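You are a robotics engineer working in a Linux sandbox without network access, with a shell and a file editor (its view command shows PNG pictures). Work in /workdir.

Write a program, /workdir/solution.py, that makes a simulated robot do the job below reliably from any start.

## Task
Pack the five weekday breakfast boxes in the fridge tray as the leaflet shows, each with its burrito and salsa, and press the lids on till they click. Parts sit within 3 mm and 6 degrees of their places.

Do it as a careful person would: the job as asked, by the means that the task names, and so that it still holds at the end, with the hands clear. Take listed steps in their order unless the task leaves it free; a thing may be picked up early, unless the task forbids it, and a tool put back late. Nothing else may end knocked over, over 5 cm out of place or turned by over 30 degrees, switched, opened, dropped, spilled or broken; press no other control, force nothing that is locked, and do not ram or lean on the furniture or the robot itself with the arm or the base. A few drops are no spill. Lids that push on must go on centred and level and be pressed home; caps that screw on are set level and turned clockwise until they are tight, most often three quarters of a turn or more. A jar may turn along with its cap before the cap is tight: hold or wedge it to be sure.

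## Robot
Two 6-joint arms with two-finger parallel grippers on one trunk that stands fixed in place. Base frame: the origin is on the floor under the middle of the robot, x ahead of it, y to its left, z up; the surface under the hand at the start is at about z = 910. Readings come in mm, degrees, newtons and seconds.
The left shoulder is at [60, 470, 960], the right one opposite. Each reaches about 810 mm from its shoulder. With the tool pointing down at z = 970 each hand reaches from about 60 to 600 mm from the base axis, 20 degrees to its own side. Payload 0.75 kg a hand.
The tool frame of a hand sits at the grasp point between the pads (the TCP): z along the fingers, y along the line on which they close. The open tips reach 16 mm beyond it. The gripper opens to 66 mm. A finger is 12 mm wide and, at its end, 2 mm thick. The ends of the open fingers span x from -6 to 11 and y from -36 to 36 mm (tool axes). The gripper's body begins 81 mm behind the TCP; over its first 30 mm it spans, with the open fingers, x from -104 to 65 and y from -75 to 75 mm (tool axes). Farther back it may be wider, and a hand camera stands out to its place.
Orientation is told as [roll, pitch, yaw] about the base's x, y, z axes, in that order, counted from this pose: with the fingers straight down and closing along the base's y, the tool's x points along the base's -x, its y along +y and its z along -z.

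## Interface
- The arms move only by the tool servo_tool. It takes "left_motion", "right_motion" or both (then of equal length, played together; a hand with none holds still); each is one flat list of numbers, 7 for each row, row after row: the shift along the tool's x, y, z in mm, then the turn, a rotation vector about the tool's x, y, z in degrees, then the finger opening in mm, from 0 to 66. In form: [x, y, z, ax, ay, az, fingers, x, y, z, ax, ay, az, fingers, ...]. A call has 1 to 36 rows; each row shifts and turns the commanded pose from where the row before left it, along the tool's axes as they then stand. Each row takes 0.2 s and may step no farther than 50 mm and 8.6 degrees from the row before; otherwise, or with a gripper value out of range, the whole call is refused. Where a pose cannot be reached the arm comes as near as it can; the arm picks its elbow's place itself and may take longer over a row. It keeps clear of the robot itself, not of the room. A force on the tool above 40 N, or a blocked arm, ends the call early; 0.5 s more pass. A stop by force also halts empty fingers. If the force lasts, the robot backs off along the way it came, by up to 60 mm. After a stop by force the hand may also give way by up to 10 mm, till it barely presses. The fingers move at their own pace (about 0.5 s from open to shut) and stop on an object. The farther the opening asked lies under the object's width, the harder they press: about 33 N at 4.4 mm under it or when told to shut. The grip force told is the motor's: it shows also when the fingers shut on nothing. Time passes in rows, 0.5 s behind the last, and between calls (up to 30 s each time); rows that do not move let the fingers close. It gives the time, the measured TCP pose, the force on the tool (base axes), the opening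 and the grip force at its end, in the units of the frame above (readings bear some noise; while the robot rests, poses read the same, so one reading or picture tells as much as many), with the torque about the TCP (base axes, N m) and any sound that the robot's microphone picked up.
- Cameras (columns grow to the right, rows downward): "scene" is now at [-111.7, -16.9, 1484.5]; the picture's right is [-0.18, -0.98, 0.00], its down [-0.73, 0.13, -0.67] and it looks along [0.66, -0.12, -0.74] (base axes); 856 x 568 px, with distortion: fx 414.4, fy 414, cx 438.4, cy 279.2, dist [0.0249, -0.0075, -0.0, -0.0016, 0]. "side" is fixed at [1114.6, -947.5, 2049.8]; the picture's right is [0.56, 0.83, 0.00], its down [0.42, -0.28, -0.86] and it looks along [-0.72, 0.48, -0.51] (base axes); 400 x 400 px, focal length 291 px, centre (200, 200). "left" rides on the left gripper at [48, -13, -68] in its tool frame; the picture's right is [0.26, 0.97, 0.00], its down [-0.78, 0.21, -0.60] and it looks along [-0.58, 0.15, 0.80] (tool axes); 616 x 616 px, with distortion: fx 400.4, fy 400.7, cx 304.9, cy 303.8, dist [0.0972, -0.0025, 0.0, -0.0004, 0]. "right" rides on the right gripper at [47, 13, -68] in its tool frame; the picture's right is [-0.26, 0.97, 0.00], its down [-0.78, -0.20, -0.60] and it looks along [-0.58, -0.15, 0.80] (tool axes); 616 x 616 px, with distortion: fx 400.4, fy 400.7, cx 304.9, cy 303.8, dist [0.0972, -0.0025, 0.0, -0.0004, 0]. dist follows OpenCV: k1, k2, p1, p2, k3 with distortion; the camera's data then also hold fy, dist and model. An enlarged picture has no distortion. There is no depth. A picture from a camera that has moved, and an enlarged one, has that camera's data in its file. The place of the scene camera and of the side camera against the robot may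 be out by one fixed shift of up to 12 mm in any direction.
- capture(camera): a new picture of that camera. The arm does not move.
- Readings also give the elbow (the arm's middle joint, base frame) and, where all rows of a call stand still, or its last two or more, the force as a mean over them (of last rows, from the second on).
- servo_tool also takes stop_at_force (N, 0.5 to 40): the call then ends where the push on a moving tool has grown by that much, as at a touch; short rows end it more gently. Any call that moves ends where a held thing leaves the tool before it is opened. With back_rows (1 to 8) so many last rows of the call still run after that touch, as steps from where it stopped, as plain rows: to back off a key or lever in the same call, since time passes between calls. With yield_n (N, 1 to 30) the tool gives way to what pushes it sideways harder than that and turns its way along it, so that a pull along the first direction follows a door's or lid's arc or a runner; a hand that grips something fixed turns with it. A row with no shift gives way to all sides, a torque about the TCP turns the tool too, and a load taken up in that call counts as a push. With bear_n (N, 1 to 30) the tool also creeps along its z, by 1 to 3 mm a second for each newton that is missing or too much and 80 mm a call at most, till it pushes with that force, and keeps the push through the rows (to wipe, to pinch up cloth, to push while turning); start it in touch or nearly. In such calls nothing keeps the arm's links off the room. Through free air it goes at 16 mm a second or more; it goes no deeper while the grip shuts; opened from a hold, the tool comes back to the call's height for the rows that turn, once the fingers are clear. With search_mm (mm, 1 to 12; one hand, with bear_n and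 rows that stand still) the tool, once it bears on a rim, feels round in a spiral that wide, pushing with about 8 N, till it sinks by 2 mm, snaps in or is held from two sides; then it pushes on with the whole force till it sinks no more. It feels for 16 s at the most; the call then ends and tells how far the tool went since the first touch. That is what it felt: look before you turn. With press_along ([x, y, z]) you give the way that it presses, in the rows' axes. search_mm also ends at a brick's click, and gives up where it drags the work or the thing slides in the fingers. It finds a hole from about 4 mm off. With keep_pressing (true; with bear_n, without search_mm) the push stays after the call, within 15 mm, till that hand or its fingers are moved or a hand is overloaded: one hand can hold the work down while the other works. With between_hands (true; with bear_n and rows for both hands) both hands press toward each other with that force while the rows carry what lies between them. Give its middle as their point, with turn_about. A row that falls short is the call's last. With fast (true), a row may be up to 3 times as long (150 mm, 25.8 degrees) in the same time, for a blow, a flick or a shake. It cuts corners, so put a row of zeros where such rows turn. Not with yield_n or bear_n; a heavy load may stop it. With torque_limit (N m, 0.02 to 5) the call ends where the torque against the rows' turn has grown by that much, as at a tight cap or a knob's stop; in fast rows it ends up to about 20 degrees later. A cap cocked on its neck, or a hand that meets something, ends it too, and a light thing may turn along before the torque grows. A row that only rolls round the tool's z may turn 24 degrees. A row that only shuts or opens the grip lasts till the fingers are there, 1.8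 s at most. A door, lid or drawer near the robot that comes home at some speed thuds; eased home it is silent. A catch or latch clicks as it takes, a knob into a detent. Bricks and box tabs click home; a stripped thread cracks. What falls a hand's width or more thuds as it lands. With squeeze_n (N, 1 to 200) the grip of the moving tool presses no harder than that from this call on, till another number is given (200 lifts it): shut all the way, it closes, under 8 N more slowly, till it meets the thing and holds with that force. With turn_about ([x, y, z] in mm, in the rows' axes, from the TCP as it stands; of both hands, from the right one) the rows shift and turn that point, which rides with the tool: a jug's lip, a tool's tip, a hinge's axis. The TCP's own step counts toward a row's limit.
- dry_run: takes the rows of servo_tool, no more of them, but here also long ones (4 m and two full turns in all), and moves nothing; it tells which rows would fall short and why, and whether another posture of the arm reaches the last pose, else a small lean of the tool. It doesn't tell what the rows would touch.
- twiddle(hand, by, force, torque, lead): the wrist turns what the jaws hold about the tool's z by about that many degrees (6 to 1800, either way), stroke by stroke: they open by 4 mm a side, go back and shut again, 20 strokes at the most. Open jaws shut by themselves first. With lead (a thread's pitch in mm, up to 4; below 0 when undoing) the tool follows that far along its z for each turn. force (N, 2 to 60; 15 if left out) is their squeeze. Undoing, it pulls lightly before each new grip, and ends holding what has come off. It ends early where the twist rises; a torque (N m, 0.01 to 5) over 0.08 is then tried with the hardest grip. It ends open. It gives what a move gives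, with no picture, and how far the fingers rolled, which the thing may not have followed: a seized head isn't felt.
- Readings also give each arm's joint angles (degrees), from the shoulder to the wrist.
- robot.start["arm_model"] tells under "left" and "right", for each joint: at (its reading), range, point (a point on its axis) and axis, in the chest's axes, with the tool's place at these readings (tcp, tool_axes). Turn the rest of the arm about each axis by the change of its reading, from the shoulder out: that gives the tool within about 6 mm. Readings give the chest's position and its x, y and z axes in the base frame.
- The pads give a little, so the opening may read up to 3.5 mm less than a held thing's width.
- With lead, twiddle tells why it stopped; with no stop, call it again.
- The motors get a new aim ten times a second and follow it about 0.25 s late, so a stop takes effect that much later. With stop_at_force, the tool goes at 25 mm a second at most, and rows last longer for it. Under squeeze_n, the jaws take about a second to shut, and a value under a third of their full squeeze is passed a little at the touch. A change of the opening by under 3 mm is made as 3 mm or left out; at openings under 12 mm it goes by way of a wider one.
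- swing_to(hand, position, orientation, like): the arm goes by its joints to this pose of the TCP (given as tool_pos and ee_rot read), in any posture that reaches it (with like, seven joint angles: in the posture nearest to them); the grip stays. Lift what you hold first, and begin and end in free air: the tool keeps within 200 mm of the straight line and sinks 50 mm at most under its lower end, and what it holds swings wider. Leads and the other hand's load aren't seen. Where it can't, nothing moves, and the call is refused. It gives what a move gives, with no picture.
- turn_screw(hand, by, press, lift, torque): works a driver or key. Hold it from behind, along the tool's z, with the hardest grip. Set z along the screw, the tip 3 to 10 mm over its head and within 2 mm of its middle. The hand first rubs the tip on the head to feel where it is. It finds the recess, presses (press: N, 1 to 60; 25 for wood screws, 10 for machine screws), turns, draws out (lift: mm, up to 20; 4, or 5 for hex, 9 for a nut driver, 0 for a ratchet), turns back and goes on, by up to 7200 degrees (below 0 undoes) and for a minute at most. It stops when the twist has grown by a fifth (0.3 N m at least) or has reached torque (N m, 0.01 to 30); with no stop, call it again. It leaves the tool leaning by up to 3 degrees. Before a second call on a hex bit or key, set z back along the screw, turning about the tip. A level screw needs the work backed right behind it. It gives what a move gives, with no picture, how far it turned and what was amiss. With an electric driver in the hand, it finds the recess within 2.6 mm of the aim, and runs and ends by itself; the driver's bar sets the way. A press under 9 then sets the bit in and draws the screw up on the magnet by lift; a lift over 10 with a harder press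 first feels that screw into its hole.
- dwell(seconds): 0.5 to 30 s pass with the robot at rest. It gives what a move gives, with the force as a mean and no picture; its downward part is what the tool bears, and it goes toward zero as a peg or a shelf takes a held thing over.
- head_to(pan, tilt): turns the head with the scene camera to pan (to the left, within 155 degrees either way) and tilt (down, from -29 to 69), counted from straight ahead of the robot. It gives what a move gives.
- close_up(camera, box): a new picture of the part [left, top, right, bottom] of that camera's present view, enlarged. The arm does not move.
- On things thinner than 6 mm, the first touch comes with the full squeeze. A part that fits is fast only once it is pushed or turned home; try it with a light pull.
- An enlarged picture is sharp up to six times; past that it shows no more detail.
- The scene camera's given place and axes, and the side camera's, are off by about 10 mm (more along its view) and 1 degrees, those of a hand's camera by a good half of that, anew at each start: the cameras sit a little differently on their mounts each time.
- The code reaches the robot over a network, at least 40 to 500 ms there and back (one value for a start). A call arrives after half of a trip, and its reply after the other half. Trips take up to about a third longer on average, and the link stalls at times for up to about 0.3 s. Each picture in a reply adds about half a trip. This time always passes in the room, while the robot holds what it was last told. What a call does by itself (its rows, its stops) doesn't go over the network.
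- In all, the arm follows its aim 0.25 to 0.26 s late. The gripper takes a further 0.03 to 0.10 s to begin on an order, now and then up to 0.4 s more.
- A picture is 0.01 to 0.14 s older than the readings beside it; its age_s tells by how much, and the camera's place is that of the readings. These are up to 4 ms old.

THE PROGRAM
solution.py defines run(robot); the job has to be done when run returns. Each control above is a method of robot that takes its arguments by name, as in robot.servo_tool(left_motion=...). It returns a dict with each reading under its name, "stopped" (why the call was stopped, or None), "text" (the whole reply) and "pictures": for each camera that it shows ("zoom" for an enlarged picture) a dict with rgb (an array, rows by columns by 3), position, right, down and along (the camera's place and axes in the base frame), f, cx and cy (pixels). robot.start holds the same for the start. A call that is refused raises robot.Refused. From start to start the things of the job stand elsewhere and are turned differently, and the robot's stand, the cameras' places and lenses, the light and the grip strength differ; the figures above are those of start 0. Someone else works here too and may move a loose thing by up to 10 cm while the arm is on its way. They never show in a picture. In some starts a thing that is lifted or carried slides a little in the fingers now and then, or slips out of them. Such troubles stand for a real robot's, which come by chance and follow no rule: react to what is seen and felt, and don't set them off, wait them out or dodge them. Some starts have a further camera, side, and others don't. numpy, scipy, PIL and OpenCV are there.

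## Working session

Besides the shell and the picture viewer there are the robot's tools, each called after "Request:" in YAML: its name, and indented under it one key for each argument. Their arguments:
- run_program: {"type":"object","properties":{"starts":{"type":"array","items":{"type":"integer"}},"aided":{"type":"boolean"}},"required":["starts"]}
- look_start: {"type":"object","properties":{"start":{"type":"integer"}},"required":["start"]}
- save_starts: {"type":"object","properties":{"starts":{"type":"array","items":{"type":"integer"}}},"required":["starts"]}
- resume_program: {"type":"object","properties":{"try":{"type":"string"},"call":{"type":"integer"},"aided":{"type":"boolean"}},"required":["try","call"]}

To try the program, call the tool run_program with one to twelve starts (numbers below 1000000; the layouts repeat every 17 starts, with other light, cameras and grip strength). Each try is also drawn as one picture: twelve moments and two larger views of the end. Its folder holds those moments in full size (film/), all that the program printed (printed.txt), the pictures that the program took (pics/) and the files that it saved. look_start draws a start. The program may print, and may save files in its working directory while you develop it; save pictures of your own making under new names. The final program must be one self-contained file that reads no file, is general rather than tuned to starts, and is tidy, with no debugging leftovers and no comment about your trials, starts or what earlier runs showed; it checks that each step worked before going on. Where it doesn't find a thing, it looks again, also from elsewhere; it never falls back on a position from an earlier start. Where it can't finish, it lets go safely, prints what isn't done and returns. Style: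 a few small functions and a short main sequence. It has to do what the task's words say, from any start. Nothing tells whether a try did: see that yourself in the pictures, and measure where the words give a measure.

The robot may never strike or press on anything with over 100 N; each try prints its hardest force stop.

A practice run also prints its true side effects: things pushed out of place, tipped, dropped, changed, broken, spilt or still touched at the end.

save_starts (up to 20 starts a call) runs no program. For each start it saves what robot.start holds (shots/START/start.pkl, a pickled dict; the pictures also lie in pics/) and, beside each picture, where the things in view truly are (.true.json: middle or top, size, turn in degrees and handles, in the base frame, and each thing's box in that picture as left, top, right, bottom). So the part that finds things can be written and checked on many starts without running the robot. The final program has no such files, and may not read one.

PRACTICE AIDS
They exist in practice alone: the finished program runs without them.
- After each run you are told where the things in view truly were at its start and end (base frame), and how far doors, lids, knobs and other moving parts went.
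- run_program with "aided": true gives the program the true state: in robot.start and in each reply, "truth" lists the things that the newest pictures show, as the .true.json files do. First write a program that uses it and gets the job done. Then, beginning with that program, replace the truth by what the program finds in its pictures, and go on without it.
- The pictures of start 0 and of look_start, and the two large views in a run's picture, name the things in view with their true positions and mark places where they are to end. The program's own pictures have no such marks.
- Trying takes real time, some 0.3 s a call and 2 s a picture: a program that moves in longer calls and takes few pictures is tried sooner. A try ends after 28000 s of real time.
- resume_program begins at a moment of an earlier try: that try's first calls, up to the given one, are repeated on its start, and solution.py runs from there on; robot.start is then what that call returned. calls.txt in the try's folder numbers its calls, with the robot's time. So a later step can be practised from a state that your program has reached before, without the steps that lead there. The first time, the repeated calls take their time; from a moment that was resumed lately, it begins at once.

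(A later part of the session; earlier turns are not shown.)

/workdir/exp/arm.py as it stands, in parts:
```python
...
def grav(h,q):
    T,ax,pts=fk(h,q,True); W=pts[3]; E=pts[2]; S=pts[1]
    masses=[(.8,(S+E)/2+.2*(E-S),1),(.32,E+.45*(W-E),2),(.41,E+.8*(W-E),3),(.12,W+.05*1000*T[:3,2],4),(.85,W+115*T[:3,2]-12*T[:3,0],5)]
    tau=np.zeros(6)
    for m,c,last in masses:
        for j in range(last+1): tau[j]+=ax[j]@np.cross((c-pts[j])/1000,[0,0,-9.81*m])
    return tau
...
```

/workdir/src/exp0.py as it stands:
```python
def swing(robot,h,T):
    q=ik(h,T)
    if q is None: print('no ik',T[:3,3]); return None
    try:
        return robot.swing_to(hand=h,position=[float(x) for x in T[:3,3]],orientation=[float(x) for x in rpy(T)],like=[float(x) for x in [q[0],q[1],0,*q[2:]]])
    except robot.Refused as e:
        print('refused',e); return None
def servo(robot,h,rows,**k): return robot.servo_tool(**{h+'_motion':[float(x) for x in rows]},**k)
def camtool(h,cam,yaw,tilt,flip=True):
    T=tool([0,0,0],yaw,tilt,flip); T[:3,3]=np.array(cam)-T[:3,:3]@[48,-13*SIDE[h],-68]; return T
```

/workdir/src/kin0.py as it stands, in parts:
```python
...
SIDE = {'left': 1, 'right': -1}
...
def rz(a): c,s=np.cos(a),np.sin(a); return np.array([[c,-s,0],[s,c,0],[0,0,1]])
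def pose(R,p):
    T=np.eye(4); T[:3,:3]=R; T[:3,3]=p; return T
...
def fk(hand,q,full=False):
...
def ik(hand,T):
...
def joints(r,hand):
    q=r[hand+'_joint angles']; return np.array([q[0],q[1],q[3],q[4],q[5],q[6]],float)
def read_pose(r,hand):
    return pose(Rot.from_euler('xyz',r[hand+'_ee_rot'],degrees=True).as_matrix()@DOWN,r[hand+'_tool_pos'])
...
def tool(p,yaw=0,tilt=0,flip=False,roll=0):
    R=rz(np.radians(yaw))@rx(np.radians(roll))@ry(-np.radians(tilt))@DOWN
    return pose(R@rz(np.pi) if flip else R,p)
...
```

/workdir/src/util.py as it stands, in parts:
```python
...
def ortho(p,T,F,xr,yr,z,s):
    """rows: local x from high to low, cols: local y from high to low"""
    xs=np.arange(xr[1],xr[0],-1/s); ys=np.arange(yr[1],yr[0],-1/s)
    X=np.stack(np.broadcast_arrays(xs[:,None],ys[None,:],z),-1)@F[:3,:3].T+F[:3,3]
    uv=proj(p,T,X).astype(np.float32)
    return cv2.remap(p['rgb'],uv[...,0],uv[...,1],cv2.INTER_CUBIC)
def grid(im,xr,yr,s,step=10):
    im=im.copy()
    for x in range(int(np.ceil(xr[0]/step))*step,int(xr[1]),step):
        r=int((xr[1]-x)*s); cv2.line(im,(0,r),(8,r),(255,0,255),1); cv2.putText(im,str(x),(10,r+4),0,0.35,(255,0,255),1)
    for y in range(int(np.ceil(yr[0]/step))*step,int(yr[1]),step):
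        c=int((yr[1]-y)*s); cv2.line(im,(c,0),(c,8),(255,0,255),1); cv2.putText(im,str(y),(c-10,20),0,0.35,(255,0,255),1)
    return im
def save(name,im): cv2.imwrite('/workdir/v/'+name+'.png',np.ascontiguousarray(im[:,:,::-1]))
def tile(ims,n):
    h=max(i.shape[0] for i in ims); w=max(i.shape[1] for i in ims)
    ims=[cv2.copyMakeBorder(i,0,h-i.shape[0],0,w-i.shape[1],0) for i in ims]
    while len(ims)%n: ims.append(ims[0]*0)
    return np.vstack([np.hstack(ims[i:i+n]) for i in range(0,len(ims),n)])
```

View /workdir/v/a.png

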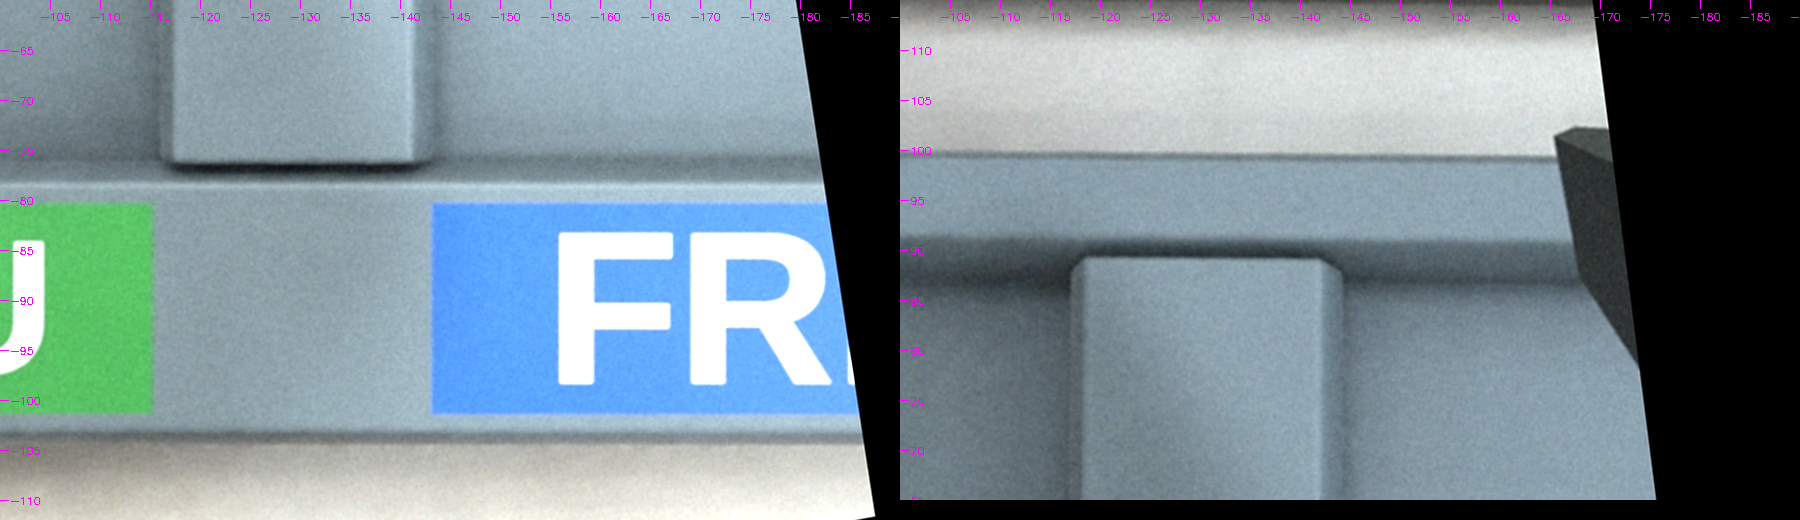

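```bash
cd /workdir
cat > exp/t3.py <<'EOF'
exec(open('/workdir/src/edge0.py').read())
L,S=pickle.load(open('runs/006_start2/log.pkl','rb'))
C=pickle.load(open('exp/cams.pkl','rb')); M={d['h']:d['M'] for d in C if d['st']==2}
off={'left':np.array([.52,-.07,.49,-.36,-1.09,-1.95]),'right':np.array([1.34,-.34,.25,-2.7,-.53,.79])}
def cam(i): h=L[i]['hand']; return fk(h,ik(h,read_pose(L[i]['r'],h))+off[h])@M[h]
def O(i,c,yaw,xr,yr,z,s,gain=1):
    F=pose(rz(np.radians(yaw)),[*c,910]); print(i,(cam(i)[:3,3]-F[:3,3])@F[:3,:3])
    im=ortho(L[i]['pic'],cam(i),F,xr,yr,z,s).astype(float); m=np.median(im[im.sum(2)>0])
    return grid(np.clip((im-m)*gain+(m if gain==1 else 140),0,255).astype(np.uint8),xr,yr,s,5 if s>7 else 10)
if __name__=='__main__':
  a=O(23,(421,309),6,(-40,40),(-95,95),32,6); b=O(24,(421,309),6,(-40,40),(-95,45),32,8)
  c=O(28,(402,-342),0,(-30,30),(-30,30),40,8); d=O(25,(384,156),-5+90,(-35,35),(-60,60),21,6)
  save('a',tile([a,d,b,c],2))
EOF
python3 exp/t3.py
```

```text
23 [ -6.25  -1.87 197.94]
24 [ -6.25  -1.87 197.94]
28 [ -0.83   6.36 151.86]
25 [  1.2   35.11 169.29]
```

View /workdir/v/a.png

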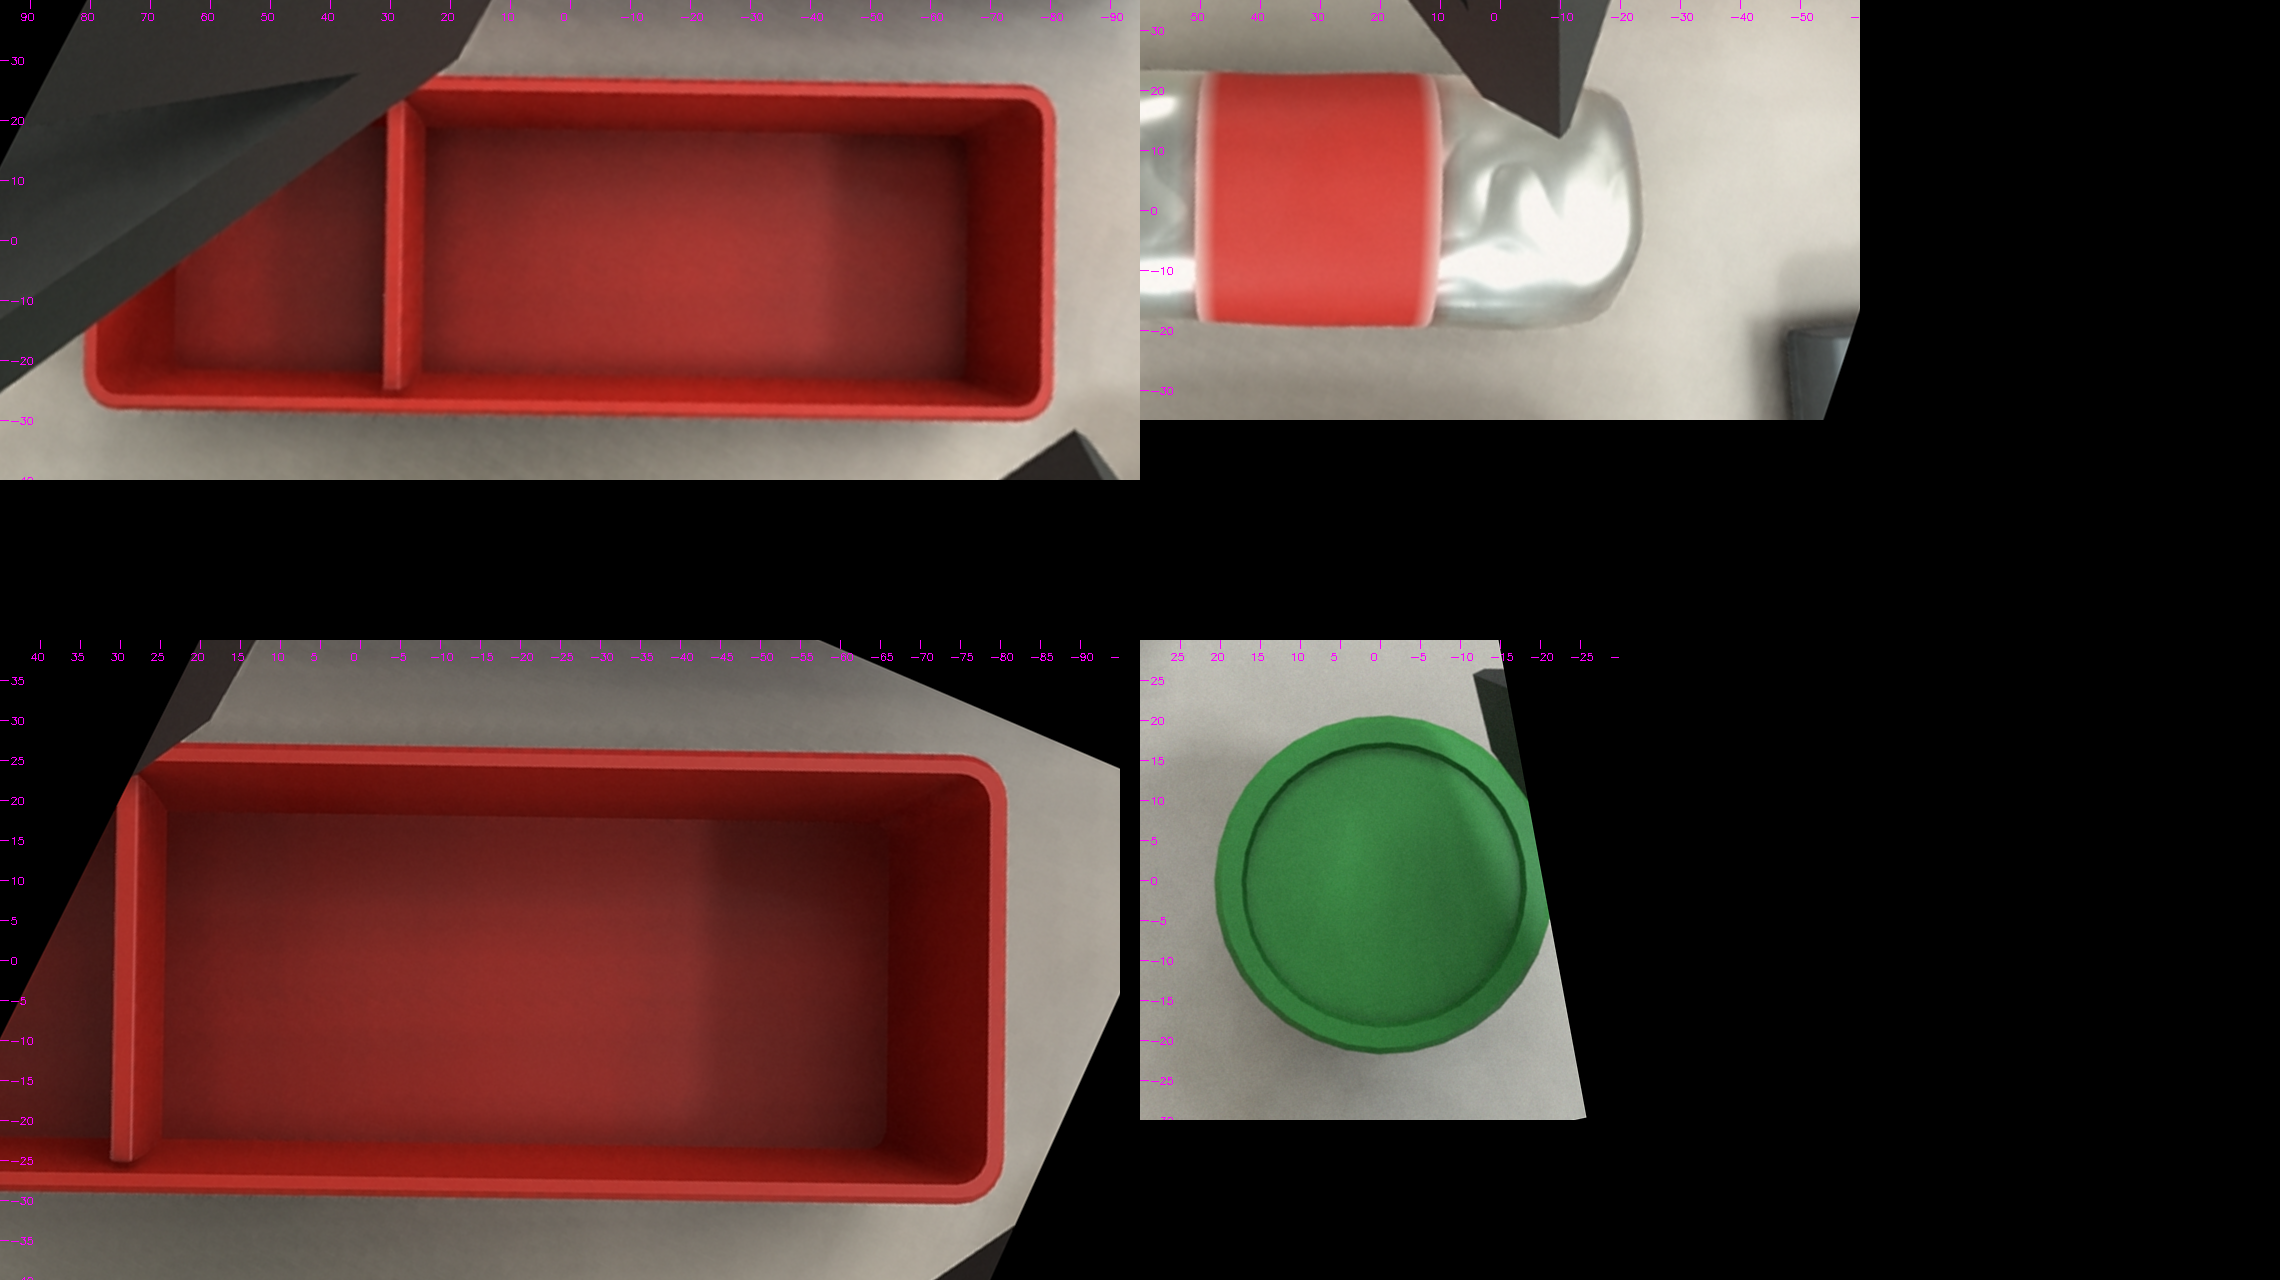

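```bash
cd /workdir
cat > exp/e3.py <<'EOF'
def run(robot):
    log=[]; t0=time.time()
    for h in SIDE: swing(robot,h,tool([350,470*SIDE[h],1150]))
    V={'left':[((400,400,1230),-10,36),((480,130,1200),-40,40),((420,30,1150),-45,36),((500,120,1100),-10,25),((370,200,1100),-60,15),((600,350,1200),-12,48),((680,320,1100),-15,55),((500,330,1100),-60,30),((350,330,1080),-80,25),((520,60,1080),0,45)],
       'right':[((400,-430,1230),5,36),((480,-150,1200),40,40),((420,-40,1150),45,36),((500,-140,1100),10,25),((360,-260,1100),50,15),((600,-470,1200),0,48),((690,-480,1100),0,55),((520,-480,1090),70,30),((350,-500,1080),80,25),((440,-520,1090),-80,25),((620,-460,1080),60,45)]}
    for h in SIDE:
        for cam,yaw,tilt in V[h]:
            T=camtool(h,cam,yaw,tilt); r0=swing(robot,h,T)
            if r0 is None: continue
            r=servo(robot,h,[0,0,0,0,0,0,66]); c=robot.capture(camera=h)
            log.append(dict(hand=h,cmd=T,r0=r0,r=r,pic=c['pictures'][h],truth=c.get('truth')))
        swing(robot,h,tool([350,470*SIDE[h],1150]))
    pickle.dump(log,open('log.pkl','wb'))
    print('total',time.time()-t0)
EOF
cat src/kin0.py src/exp0.py exp/e3.py > solution.py
cat > exp/stiff.py <<'EOF'
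__name__='x'
exec(open('/workdir/exp/arm.py').read())
D=pickle.load(open('exp/cams.pkl','rb'))
for st in (2,3,8):
  for h in SIDE:
    S=[d for d in D if d['st']==st and d['h']==h]; E=[];G=[];TAU=[];Q=[]
    for d in S:
        q=(joints(d['r'],h)+ik(h,read_pose(d['r'],h)))/2; T,ax,pts=fk(h,q,True)
        F=np.array(d['r'][h+'_ft_force']); M=np.array(d['r'][h+'_moment'])
        TAU.append([a@(np.cross((T[:3,3]-p)/1000,F)+M) for a,p in zip(ax,pts)]); E.append(q-ik(h,d['cmd'])); G.append(grav(h,q)); Q.append(q)
    E,G,TAU,Q=map(np.array,(E,G,TAU,Q)); out=[]
    for j in range(6):
        A=np.c_[TAU[:,j],G[:,j]] if j else TAU[:,:1]; c=np.linalg.lstsq(A,E[:,j],rcond=None)[0]
        out.append(f'{c.round(2)} sd{np.std(E[:,j]-A@c):.2f} t{np.percentile(np.abs(TAU[:,j]),80):.2f}')
    print(st,h,' | '.join(out))
print(G.mean(0))
EOF
python3 exp/stiff.py
```

```text
2 left [0.] sd0.14 t0.73 | [-0.6   0.16] sd0.73 t1.10 | [0.3  0.11] sd0.29 t2.48 | [0.76 0.52] sd0.26 t0.16 | [-0.13  0.25] sd0.28 t2.08 | [ 2.14 -3.3 ] sd0.33 t0.03
2 right [0.08] sd0.18 t0.47 | [-0.43  0.15] sd0.64 t0.90 | [0.31 0.09] sd0.17 t2.14 | [0.55 0.84] sd0.24 t0.13 | [-0.2   0.14] sd0.23 t1.63 | [2.55 3.87] sd0.30 t0.05
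3 left [0.08] sd0.12 t0.63 | [-0.67  0.17] sd0.67 t0.99 | [0.25 0.08] sd0.27 t2.05 | [0.66 0.6 ] sd0.22 t0.19 | [-0.08  0.55] sd0.29 t1.74 | [ -0.61 -11.05] sd0.27 t0.04
3 right [0.] sd0.17 t0.40 | [-1.08  0.19] sd0.56 t0.91 | [0.33 0.09] sd0.20 t2.25 | [-0.33  0.88] sd0.25 t0.17 | [-0.21  0.3 ] sd0.29 t1.65 | [-0.59 11.04] sd0.29 t0.03
8 left [0.09] sd0.12 t0.43 | [-0.33  0.12] sd0.72 t0.68 | [0.31 0.1 ] sd0.19 t1.96 | [0.22 0.66] sd0.29 t0.17 | [-0.16  0.46] sd0.29 t1.42 | [  2.44 -10.28] sd0.24 t0.02
8 right [0.07] sd0.11 t0.73 | [-0.4   0.16] sd0.78 t1.06 | [0.29 0.12] sd0.23 t2.10 | [-0.19  0.27] sd0.30 t0.21 | [-0.14  0.1 ] sd0.31 t1.59 | [3.23 9.44] sd0.31 t0.03
[0.   7.41 4.55 0.19 0.38 0.  ]
```

Request:
run_program:
  starts: [0,1,4,9,12,16]
  aided: true

```text
start 0: the program ran to its end; ended at 103 s after 63 calls; force stops 0; side effects: none; picture: runs/007_start0/film.png
truly, at the start (base frame, mm): fridge tray middle [546.0, -74.0, 918.0], turned -90.0 degrees; breakfast box middle [434.0, 292.0, 926.0], turned -178.0 degrees; red-taped burrito middle [359.0, 158.0, 931.0], turned -98.0 degrees; salsa cup middle [329.0, -268.0, 930.0], turned 153.0 degrees; breakfast box middle [620.0, 261.0, 926.0], turned 177.0 degrees; green-taped burrito middle [371.0, -130.0, 931.0], turned -91.0 degrees; salsa cup middle [367.0, -193.0, 930.0], turned -77.0 degrees; breakfast box middle [734.0, 276.0, 926.0], turned 9.0 degrees; red-taped burrito middle [352.0, 0.0, 931.0], turned -92.0 degrees; salsa cup middle [402.0, -268.0, 930.0], turned -170.0 degrees; breakfast box middle [337.0, 303.0, 926.0], turned 171.0 degrees; green-taped burrito middle [362.0, 75.0, 931.0], turned -95.0 degrees; salsa cup middle [286.0, -386.0, 930.0],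 turned 150.0 degrees; breakfast box middle [520.0, 285.0, 926.0], turned 179.0 degrees; red-taped burrito middle [364.0, -71.0, 931.0], turned -89.0 degrees; salsa cup middle [403.0, -345.0, 930.0], turned 102.0 degrees
truly, at the end (base frame, mm): fridge tray middle [546.0, -74.0, 918.0], turned -90.0 degrees; breakfast box middle [434.0, 292.0, 926.0], turned -178.0 degrees; red-taped burrito middle [359.0, 158.0, 931.0], turned -98.0 degrees; salsa cup middle [329.0, -268.0, 930.0], turned 153.0 degrees; breakfast box middle [620.0, 261.0, 926.0], turned 177.0 degrees; green-taped burrito middle [371.0, -130.0, 931.0], turned -91.0 degrees; salsa cup middle [367.0, -193.0, 930.0], turned -77.0 degrees; breakfast box middle [734.0, 276.0, 926.0], turned 9.0 degrees; red-taped burrito middle [352.0, 0.0, 931.0], turned -92.0 degrees; salsa cup middle [402.0, -268.0, 930.0], turned -170.0 degrees; breakfast box middle [337.0, 303.0, 926.0], turned 171.0 degrees; green-taped burrito middle [362.0, 75.0, 931.0], turned -95.0 degrees; salsa cup middle [286.0, -386.0, 930.0], turned 150.0 degrees; breakfast box middle [520.0, 285.0, 926.0], turned 179.0 degrees; red-taped burrito middle [364.0, -71.0, 931.0], turned -89.0 degrees; salsa cup middle [403.0, -345.0, 930.0], turned 102.0 degrees
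refused it found no way there; nothing moved
refused it found no way there; nothing moved
total 121.36113929748535

start 1: the program ran to its end; ended at 92 s after 63 calls; force stops 0; side effects: none; picture: runs/007_start1/film.png
truly, at the start (base frame, mm): fridge tray middle [547.0, 26.0, 918.0], turned -90.0 degrees; breakfast box middle [448.0, 406.0, 926.0], turned -179.0 degrees; red-taped burrito middle [355.0, 247.0, 931.0], turned -87.0 degrees; salsa cup middle [342.0, -119.0, 930.0], turned -96.0 degrees; breakfast box middle [705.0, 444.0, 926.0], turned 14.0 degrees; green-taped burrito middle [368.0, -56.0, 931.0], turned -90.0 degrees; salsa cup middle [403.0, -131.0, 930.0], turned -95.0 degrees; breakfast box middle [774.0, 304.0, 926.0], turned -88.0 degrees; red-taped burrito middle [353.0, 113.0, 931.0], turned -86.0 degrees; salsa cup middle [391.0, -229.0, 930.0], turned -98.0 degrees; breakfast box middle [350.0, 386.0, 926.0], turned -13.0 degrees; green-taped burrito middle [370.0, 180.0, 931.0], turned -85.0 degrees; salsa cup middle [324.0, -219.0, 930.0], turned -65.0 degrees; breakfast box middle [586.0, 380.0, 926.0], turned -19.0 degrees; red-taped burrito middle [342.0, 30.0, 931.0], turned -86.0 degrees; salsa cup middle [461.0, -228.0, 930.0], turned -165.0 degrees
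truly, at the end (base frame, mm): fridge tray middle [547.0, 26.0, 918.0], turned -90.0 degrees; breakfast box middle [448.0, 406.0, 926.0], turned -179.0 degrees; red-taped burrito middle [355.0, 247.0, 931.0], turned -87.0 degrees; salsa cup middle [342.0, -119.0, 930.0], turned -96.0 degrees; breakfast box middle [705.0, 444.0, 926.0], turned 14.0 degrees; green-taped burrito middle [368.0, -56.0, 931.0], turned -90.0 degrees; salsa cup middle [403.0, -131.0, 930.0], turned -95.0 degrees; breakfast box middle [774.0, 304.0, 926.0], turned -88.0 degrees; red-taped burrito middle [353.0, 113.0, 931.0], turned -86.0 degrees; salsa cup middle [391.0, -229.0, 930.0], turned -98.0 degrees; breakfast box middle [350.0, 386.0, 926.0], turned -13.0 degrees; green-taped burrito middle [370.0, 180.0, 931.0], turned -85.0 degrees; salsa cup middle [324.0, -219.0, 930.0], turned -65.0 degrees; breakfast box middle [586.0, 380.0, 926.0], turned -19.0 degrees; red-taped burrito middle [342.0, 30.0, 931.0], turned -86.0 degrees; salsa cup middle [461.0, -228.0, 930.0], turned -165.0 degrees
refused it found no way there; nothing moved
refused it found no way there; nothing moved
total 125.04551410675049

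start 4: the program ran to its end; ended at 85 s after 63 calls; force stops 0; side effects: none; picture: runs/007_start4/film.png
truly, at the start (base frame, mm): fridge tray middle [546.0, -74.0, 918.0], turned -90.0 degrees; breakfast box middle [423.0, 277.0, 926.0], turned 176.0 degrees; red-taped burrito middle [352.0, 153.0, 931.0], turned -88.0 degrees; salsa cup middle [321.0, -211.0, 930.0], turned -90.0 degrees; breakfast box middle [641.0, 298.0, 926.0], turned 176.0 degrees; green-taped burrito middle [339.0, -153.0, 931.0], turned -90.0 degrees; salsa cup middle [402.0, -214.0, 930.0], turned -90.0 degrees; breakfast box middle [783.0, 203.0, 926.0], turned 82.0 degrees; red-taped burrito middle [349.0, -6.0, 931.0], turned -87.0 degrees; salsa cup middle [401.0, -279.0, 930.0], turned -157.0 degrees; breakfast box middle [329.0, 309.0, 926.0], turned 174.0 degrees; green-taped burrito middle [349.0, 64.0, 931.0], turned -98.0 degrees; salsa cup middle [323.0, -319.0, 930.0], turned -121.0 degrees; breakfast box middle [524.0, 285.0, 926.0], turned -5.0 degrees; red-taped burrito middle [372.0, -75.0, 931.0], turned -90.0 degrees; salsa cup middle [403.0, -354.0, 930.0], turned -78.0 degrees
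truly, at the end (base frame, mm): fridge tray middle [546.0, -74.0, 918.0], turned -90.0 degrees; breakfast box middle [423.0, 277.0, 926.0], turned 176.0 degrees; red-taped burrito middle [352.0, 153.0, 931.0], turned -88.0 degrees; salsa cup middle [321.0, -211.0, 930.0], turned -90.0 degrees; breakfast box middle [641.0, 298.0, 926.0], turned 176.0 degrees; green-taped burrito middle [339.0, -153.0, 931.0], turned -90.0 degrees; salsa cup middle [402.0, -214.0, 930.0], turned -90.0 degrees; breakfast box middle [783.0, 203.0, 926.0], turned 82.0 degrees; red-taped burrito middle [349.0, -6.0, 931.0], turned -87.0 degrees; salsa cup middle [401.0, -279.0, 930.0], turned -157.0 degrees; breakfast box middle [329.0, 309.0, 926.0], turned 174.0 degrees; green-taped burrito middle [349.0, 64.0, 931.0], turned -98.0 degrees; salsa cup middle [323.0, -319.0, 930.0], turned -121.0 degrees; breakfast box middle [524.0, 285.0, 926.0], turned -5.0 degrees; red-taped burrito middle [372.0, -75.0, 931.0], turned -90.0 degrees; salsa cup middle [403.0, -354.0, 930.0], turned -78.0 degrees
refused it found no way there; nothing moved
refused it found no way there; nothing moved
total 118.62454676628113

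start 9: the program ran to its end; ended at 78 s after 63 calls; force stops 0; side effects: none; picture: runs/007_start9/film.png
truly, at the start (base frame, mm): fridge tray middle [558.0, -86.0, 918.0], turned -90.0 degrees; breakfast box middle [438.0, 277.0, 926.0], turned -178.0 degrees; red-taped burrito middle [352.0, 141.0, 931.0], turned -94.0 degrees; salsa cup middle [291.0, -217.0, 930.0], turned -54.0 degrees; breakfast box middle [599.0, 282.0, 926.0], turned -177.0 degrees; green-taped burrito middle [340.0, -136.0, 931.0], turned -95.0 degrees; salsa cup middle [365.0, -202.0, 930.0], turned -90.0 degrees; breakfast box middle [728.0, 295.0, 926.0], turned 140.0 degrees; red-taped burrito middle [365.0, -2.0, 931.0], turned -85.0 degrees; salsa cup middle [313.0, -285.0, 930.0], turned -92.0 degrees; breakfast box middle [336.0, 303.0, 926.0], turned 175.0 degrees; green-taped burrito middle [376.0, 75.0, 931.0], turned -89.0 degrees; salsa cup middle [306.0, -349.0, 930.0], turned 166.0 degrees; breakfast box middle [518.0, 291.0, 926.0], turned -178.0 degrees; red-taped burrito middle [375.0, -66.0, 931.0], turned -92.0 degrees; salsa cup middle [397.0, -351.0, 930.0], turned 173.0 degrees
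truly, at the end (base frame, mm): fridge tray middle [558.0, -86.0, 918.0], turned -90.0 degrees; breakfast box middle [438.0, 277.0, 926.0], turned -178.0 degrees; red-taped burrito middle [352.0, 141.0, 931.0], turned -94.0 degrees; salsa cup middle [291.0, -217.0, 930.0], turned -54.0 degrees; breakfast box middle [599.0, 282.0, 926.0], turned -177.0 degrees; green-taped burrito middle [340.0, -136.0, 931.0], turned -95.0 degrees; salsa cup middle [365.0, -202.0, 930.0], turned -90.0 degrees; breakfast box middle [728.0, 295.0, 926.0], turned 140.0 degrees; red-taped burrito middle [365.0, -2.0, 931.0], turned -85.0 degrees; salsa cup middle [313.0, -285.0, 930.0], turned -92.0 degrees; breakfast box middle [336.0, 303.0, 926.0], turned 175.0 degrees; green-taped burrito middle [376.0, 75.0, 931.0], turned -89.0 degrees; salsa cup middle [306.0, -349.0, 930.0], turned 166.0 degrees; breakfast box middle [518.0, 291.0, 926.0], turned -178.0 degrees; red-taped burrito middle [375.0, -66.0, 931.0], turned -92.0 degrees; salsa cup middle [397.0, -351.0, 930.0], turned 173.0 degrees
refused it found no way there; nothing moved
refused it found no way there; nothing moved
total 107.61666965484619

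start 12: the program ran to its end; ended at 83 s after 63 calls; force stops 0; side effects: none; picture: runs/007_start12/film.png
truly, at the start (base frame, mm): fridge tray middle [546.0, 40.0, 918.0], turned -89.0 degrees; breakfast box middle [428.0, 398.0, 926.0], turned -177.0 degrees; red-taped burrito middle [364.0, 265.0, 931.0], turned -82.0 degrees; salsa cup middle [332.0, -114.0, 930.0], turned -90.0 degrees; breakfast box middle [604.0, 435.0, 926.0], turned -177.0 degrees; green-taped burrito middle [355.0, -48.0, 931.0], turned -93.0 degrees; salsa cup middle [395.0, -119.0, 930.0], turned -89.0 degrees; breakfast box middle [761.0, 362.0, 926.0], turned 114.0 degrees; red-taped burrito middle [339.0, 98.0, 931.0], turned -88.0 degrees; salsa cup middle [328.0, -179.0, 930.0], turned -170.0 degrees; breakfast box middle [348.0, 405.0, 926.0], turned 179.0 degrees; green-taped burrito middle [340.0, 159.0, 931.0], turned -91.0 degrees; salsa cup middle [319.0, -251.0, 930.0], turned -80.0 degrees; breakfast box middle [518.0, 384.0, 926.0], turned -178.0 degrees; red-taped burrito middle [371.0, 32.0, 931.0], turned -89.0 degrees; salsa cup middle [447.0, -240.0, 930.0], turned -110.0 degrees
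truly, at the end (base frame, mm): fridge tray middle [546.0, 40.0, 918.0], turned -89.0 degrees; breakfast box middle [428.0, 398.0, 926.0], turned -177.0 degrees; red-taped burrito middle [364.0, 265.0, 931.0], turned -82.0 degrees; salsa cup middle [332.0, -114.0, 930.0], turned -90.0 degrees; breakfast box middle [604.0, 435.0, 926.0], turned -177.0 degrees; green-taped burrito middle [355.0, -48.0, 931.0], turned -93.0 degrees; salsa cup middle [395.0, -119.0, 930.0], turned -89.0 degrees; breakfast box middle [761.0, 362.0, 926.0], turned 114.0 degrees; red-taped burrito middle [339.0, 98.0, 931.0], turned -88.0 degrees; salsa cup middle [328.0, -179.0, 930.0], turned -170.0 degrees; breakfast box middle [348.0, 405.0, 926.0], turned 179.0 degrees; green-taped burrito middle [340.0, 159.0, 931.0], turned -91.0 degrees; salsa cup middle [319.0, -251.0, 930.0], turned -80.0 degrees; breakfast box middle [518.0, 384.0, 926.0], turned -178.0 degrees; red-taped burrito middle [371.0, 32.0, 931.0], turned -89.0 degrees; salsa cup middle [447.0, -240.0, 930.0], turned -110.0 degrees
refused it found no way there; nothing moved
refused it found no way there; nothing moved
total 109.2635772228241

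start 16: the program ran to its end; ended at 81 s after 63 calls; force stops 0; side effects: none; picture: runs/007_start16/film.png
truly, at the start (base frame, mm): fridge tray middle [546.0, -74.0, 918.0], turned -90.0 degrees; breakfast box middle [416.0, 307.0, 926.0], turned -179.0 degrees; red-taped burrito middle [367.0, 157.0, 931.0], turned -81.0 degrees; salsa cup middle [310.0, -211.0, 930.0], turned 25.0 degrees; breakfast box middle [608.0, 312.0, 926.0], turned 177.0 degrees; green-taped burrito middle [362.0, -141.0, 931.0], turned -91.0 degrees; salsa cup middle [387.0, -223.0, 930.0], turned -109.0 degrees; breakfast box middle [743.0, 245.0, 926.0], turned -121.0 degrees; red-taped burrito middle [345.0, 2.0, 931.0], turned -80.0 degrees; salsa cup middle [462.0, -335.0, 930.0], turned -169.0 degrees; breakfast box middle [320.0, 402.0, 926.0], turned 165.0 degrees; green-taped burrito middle [348.0, 85.0, 931.0], turned -90.0 degrees; salsa cup middle [304.0, -283.0, 930.0], turned -105.0 degrees; breakfast box middle [523.0, 322.0, 926.0], turned 176.0 degrees; red-taped burrito middle [372.0, -78.0, 931.0], turned -85.0 degrees; salsa cup middle [377.0, -337.0, 930.0], turned 24.0 degrees
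truly, at the end (base frame, mm): fridge tray middle [546.0, -74.0, 918.0], turned -90.0 degrees; breakfast box middle [416.0, 307.0, 926.0], turned -179.0 degrees; red-taped burrito middle [416.0, 188.0, 931.0], turned -80.0 degrees; salsa cup middle [310.0, -211.0, 930.0], turned 25.0 degrees; breakfast box middle [608.0, 312.0, 926.0], turned 177.0 degrees; green-taped burrito middle [362.0, -141.0, 931.0], turned -91.0 degrees; salsa cup middle [387.0, -223.0, 930.0], turned -109.0 degrees; breakfast box middle [743.0, 245.0, 926.0], turned -121.0 degrees; red-taped burrito middle [345.0, 2.0, 931.0], turned -80.0 degrees; salsa cup middle [462.0, -335.0, 930.0], turned -169.0 degrees; breakfast box middle [320.0, 402.0, 926.0], turned 165.0 degrees; green-taped burrito middle [348.0, 85.0, 931.0], turned -90.0 degrees; salsa cup middle [304.0, -283.0, 930.0], turned -105.0 degrees; breakfast box middle [523.0, 322.0, 926.0], turned 176.0 degrees; red-taped burrito middle [372.0, -78.0, 931.0], turned -85.0 degrees; salsa cup middle [377.0, -337.0, 930.0], turned 24.0 degrees
refused it found no way there; nothing moved
refused it found no way there; nothing moved
total 115.81565952301025
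```

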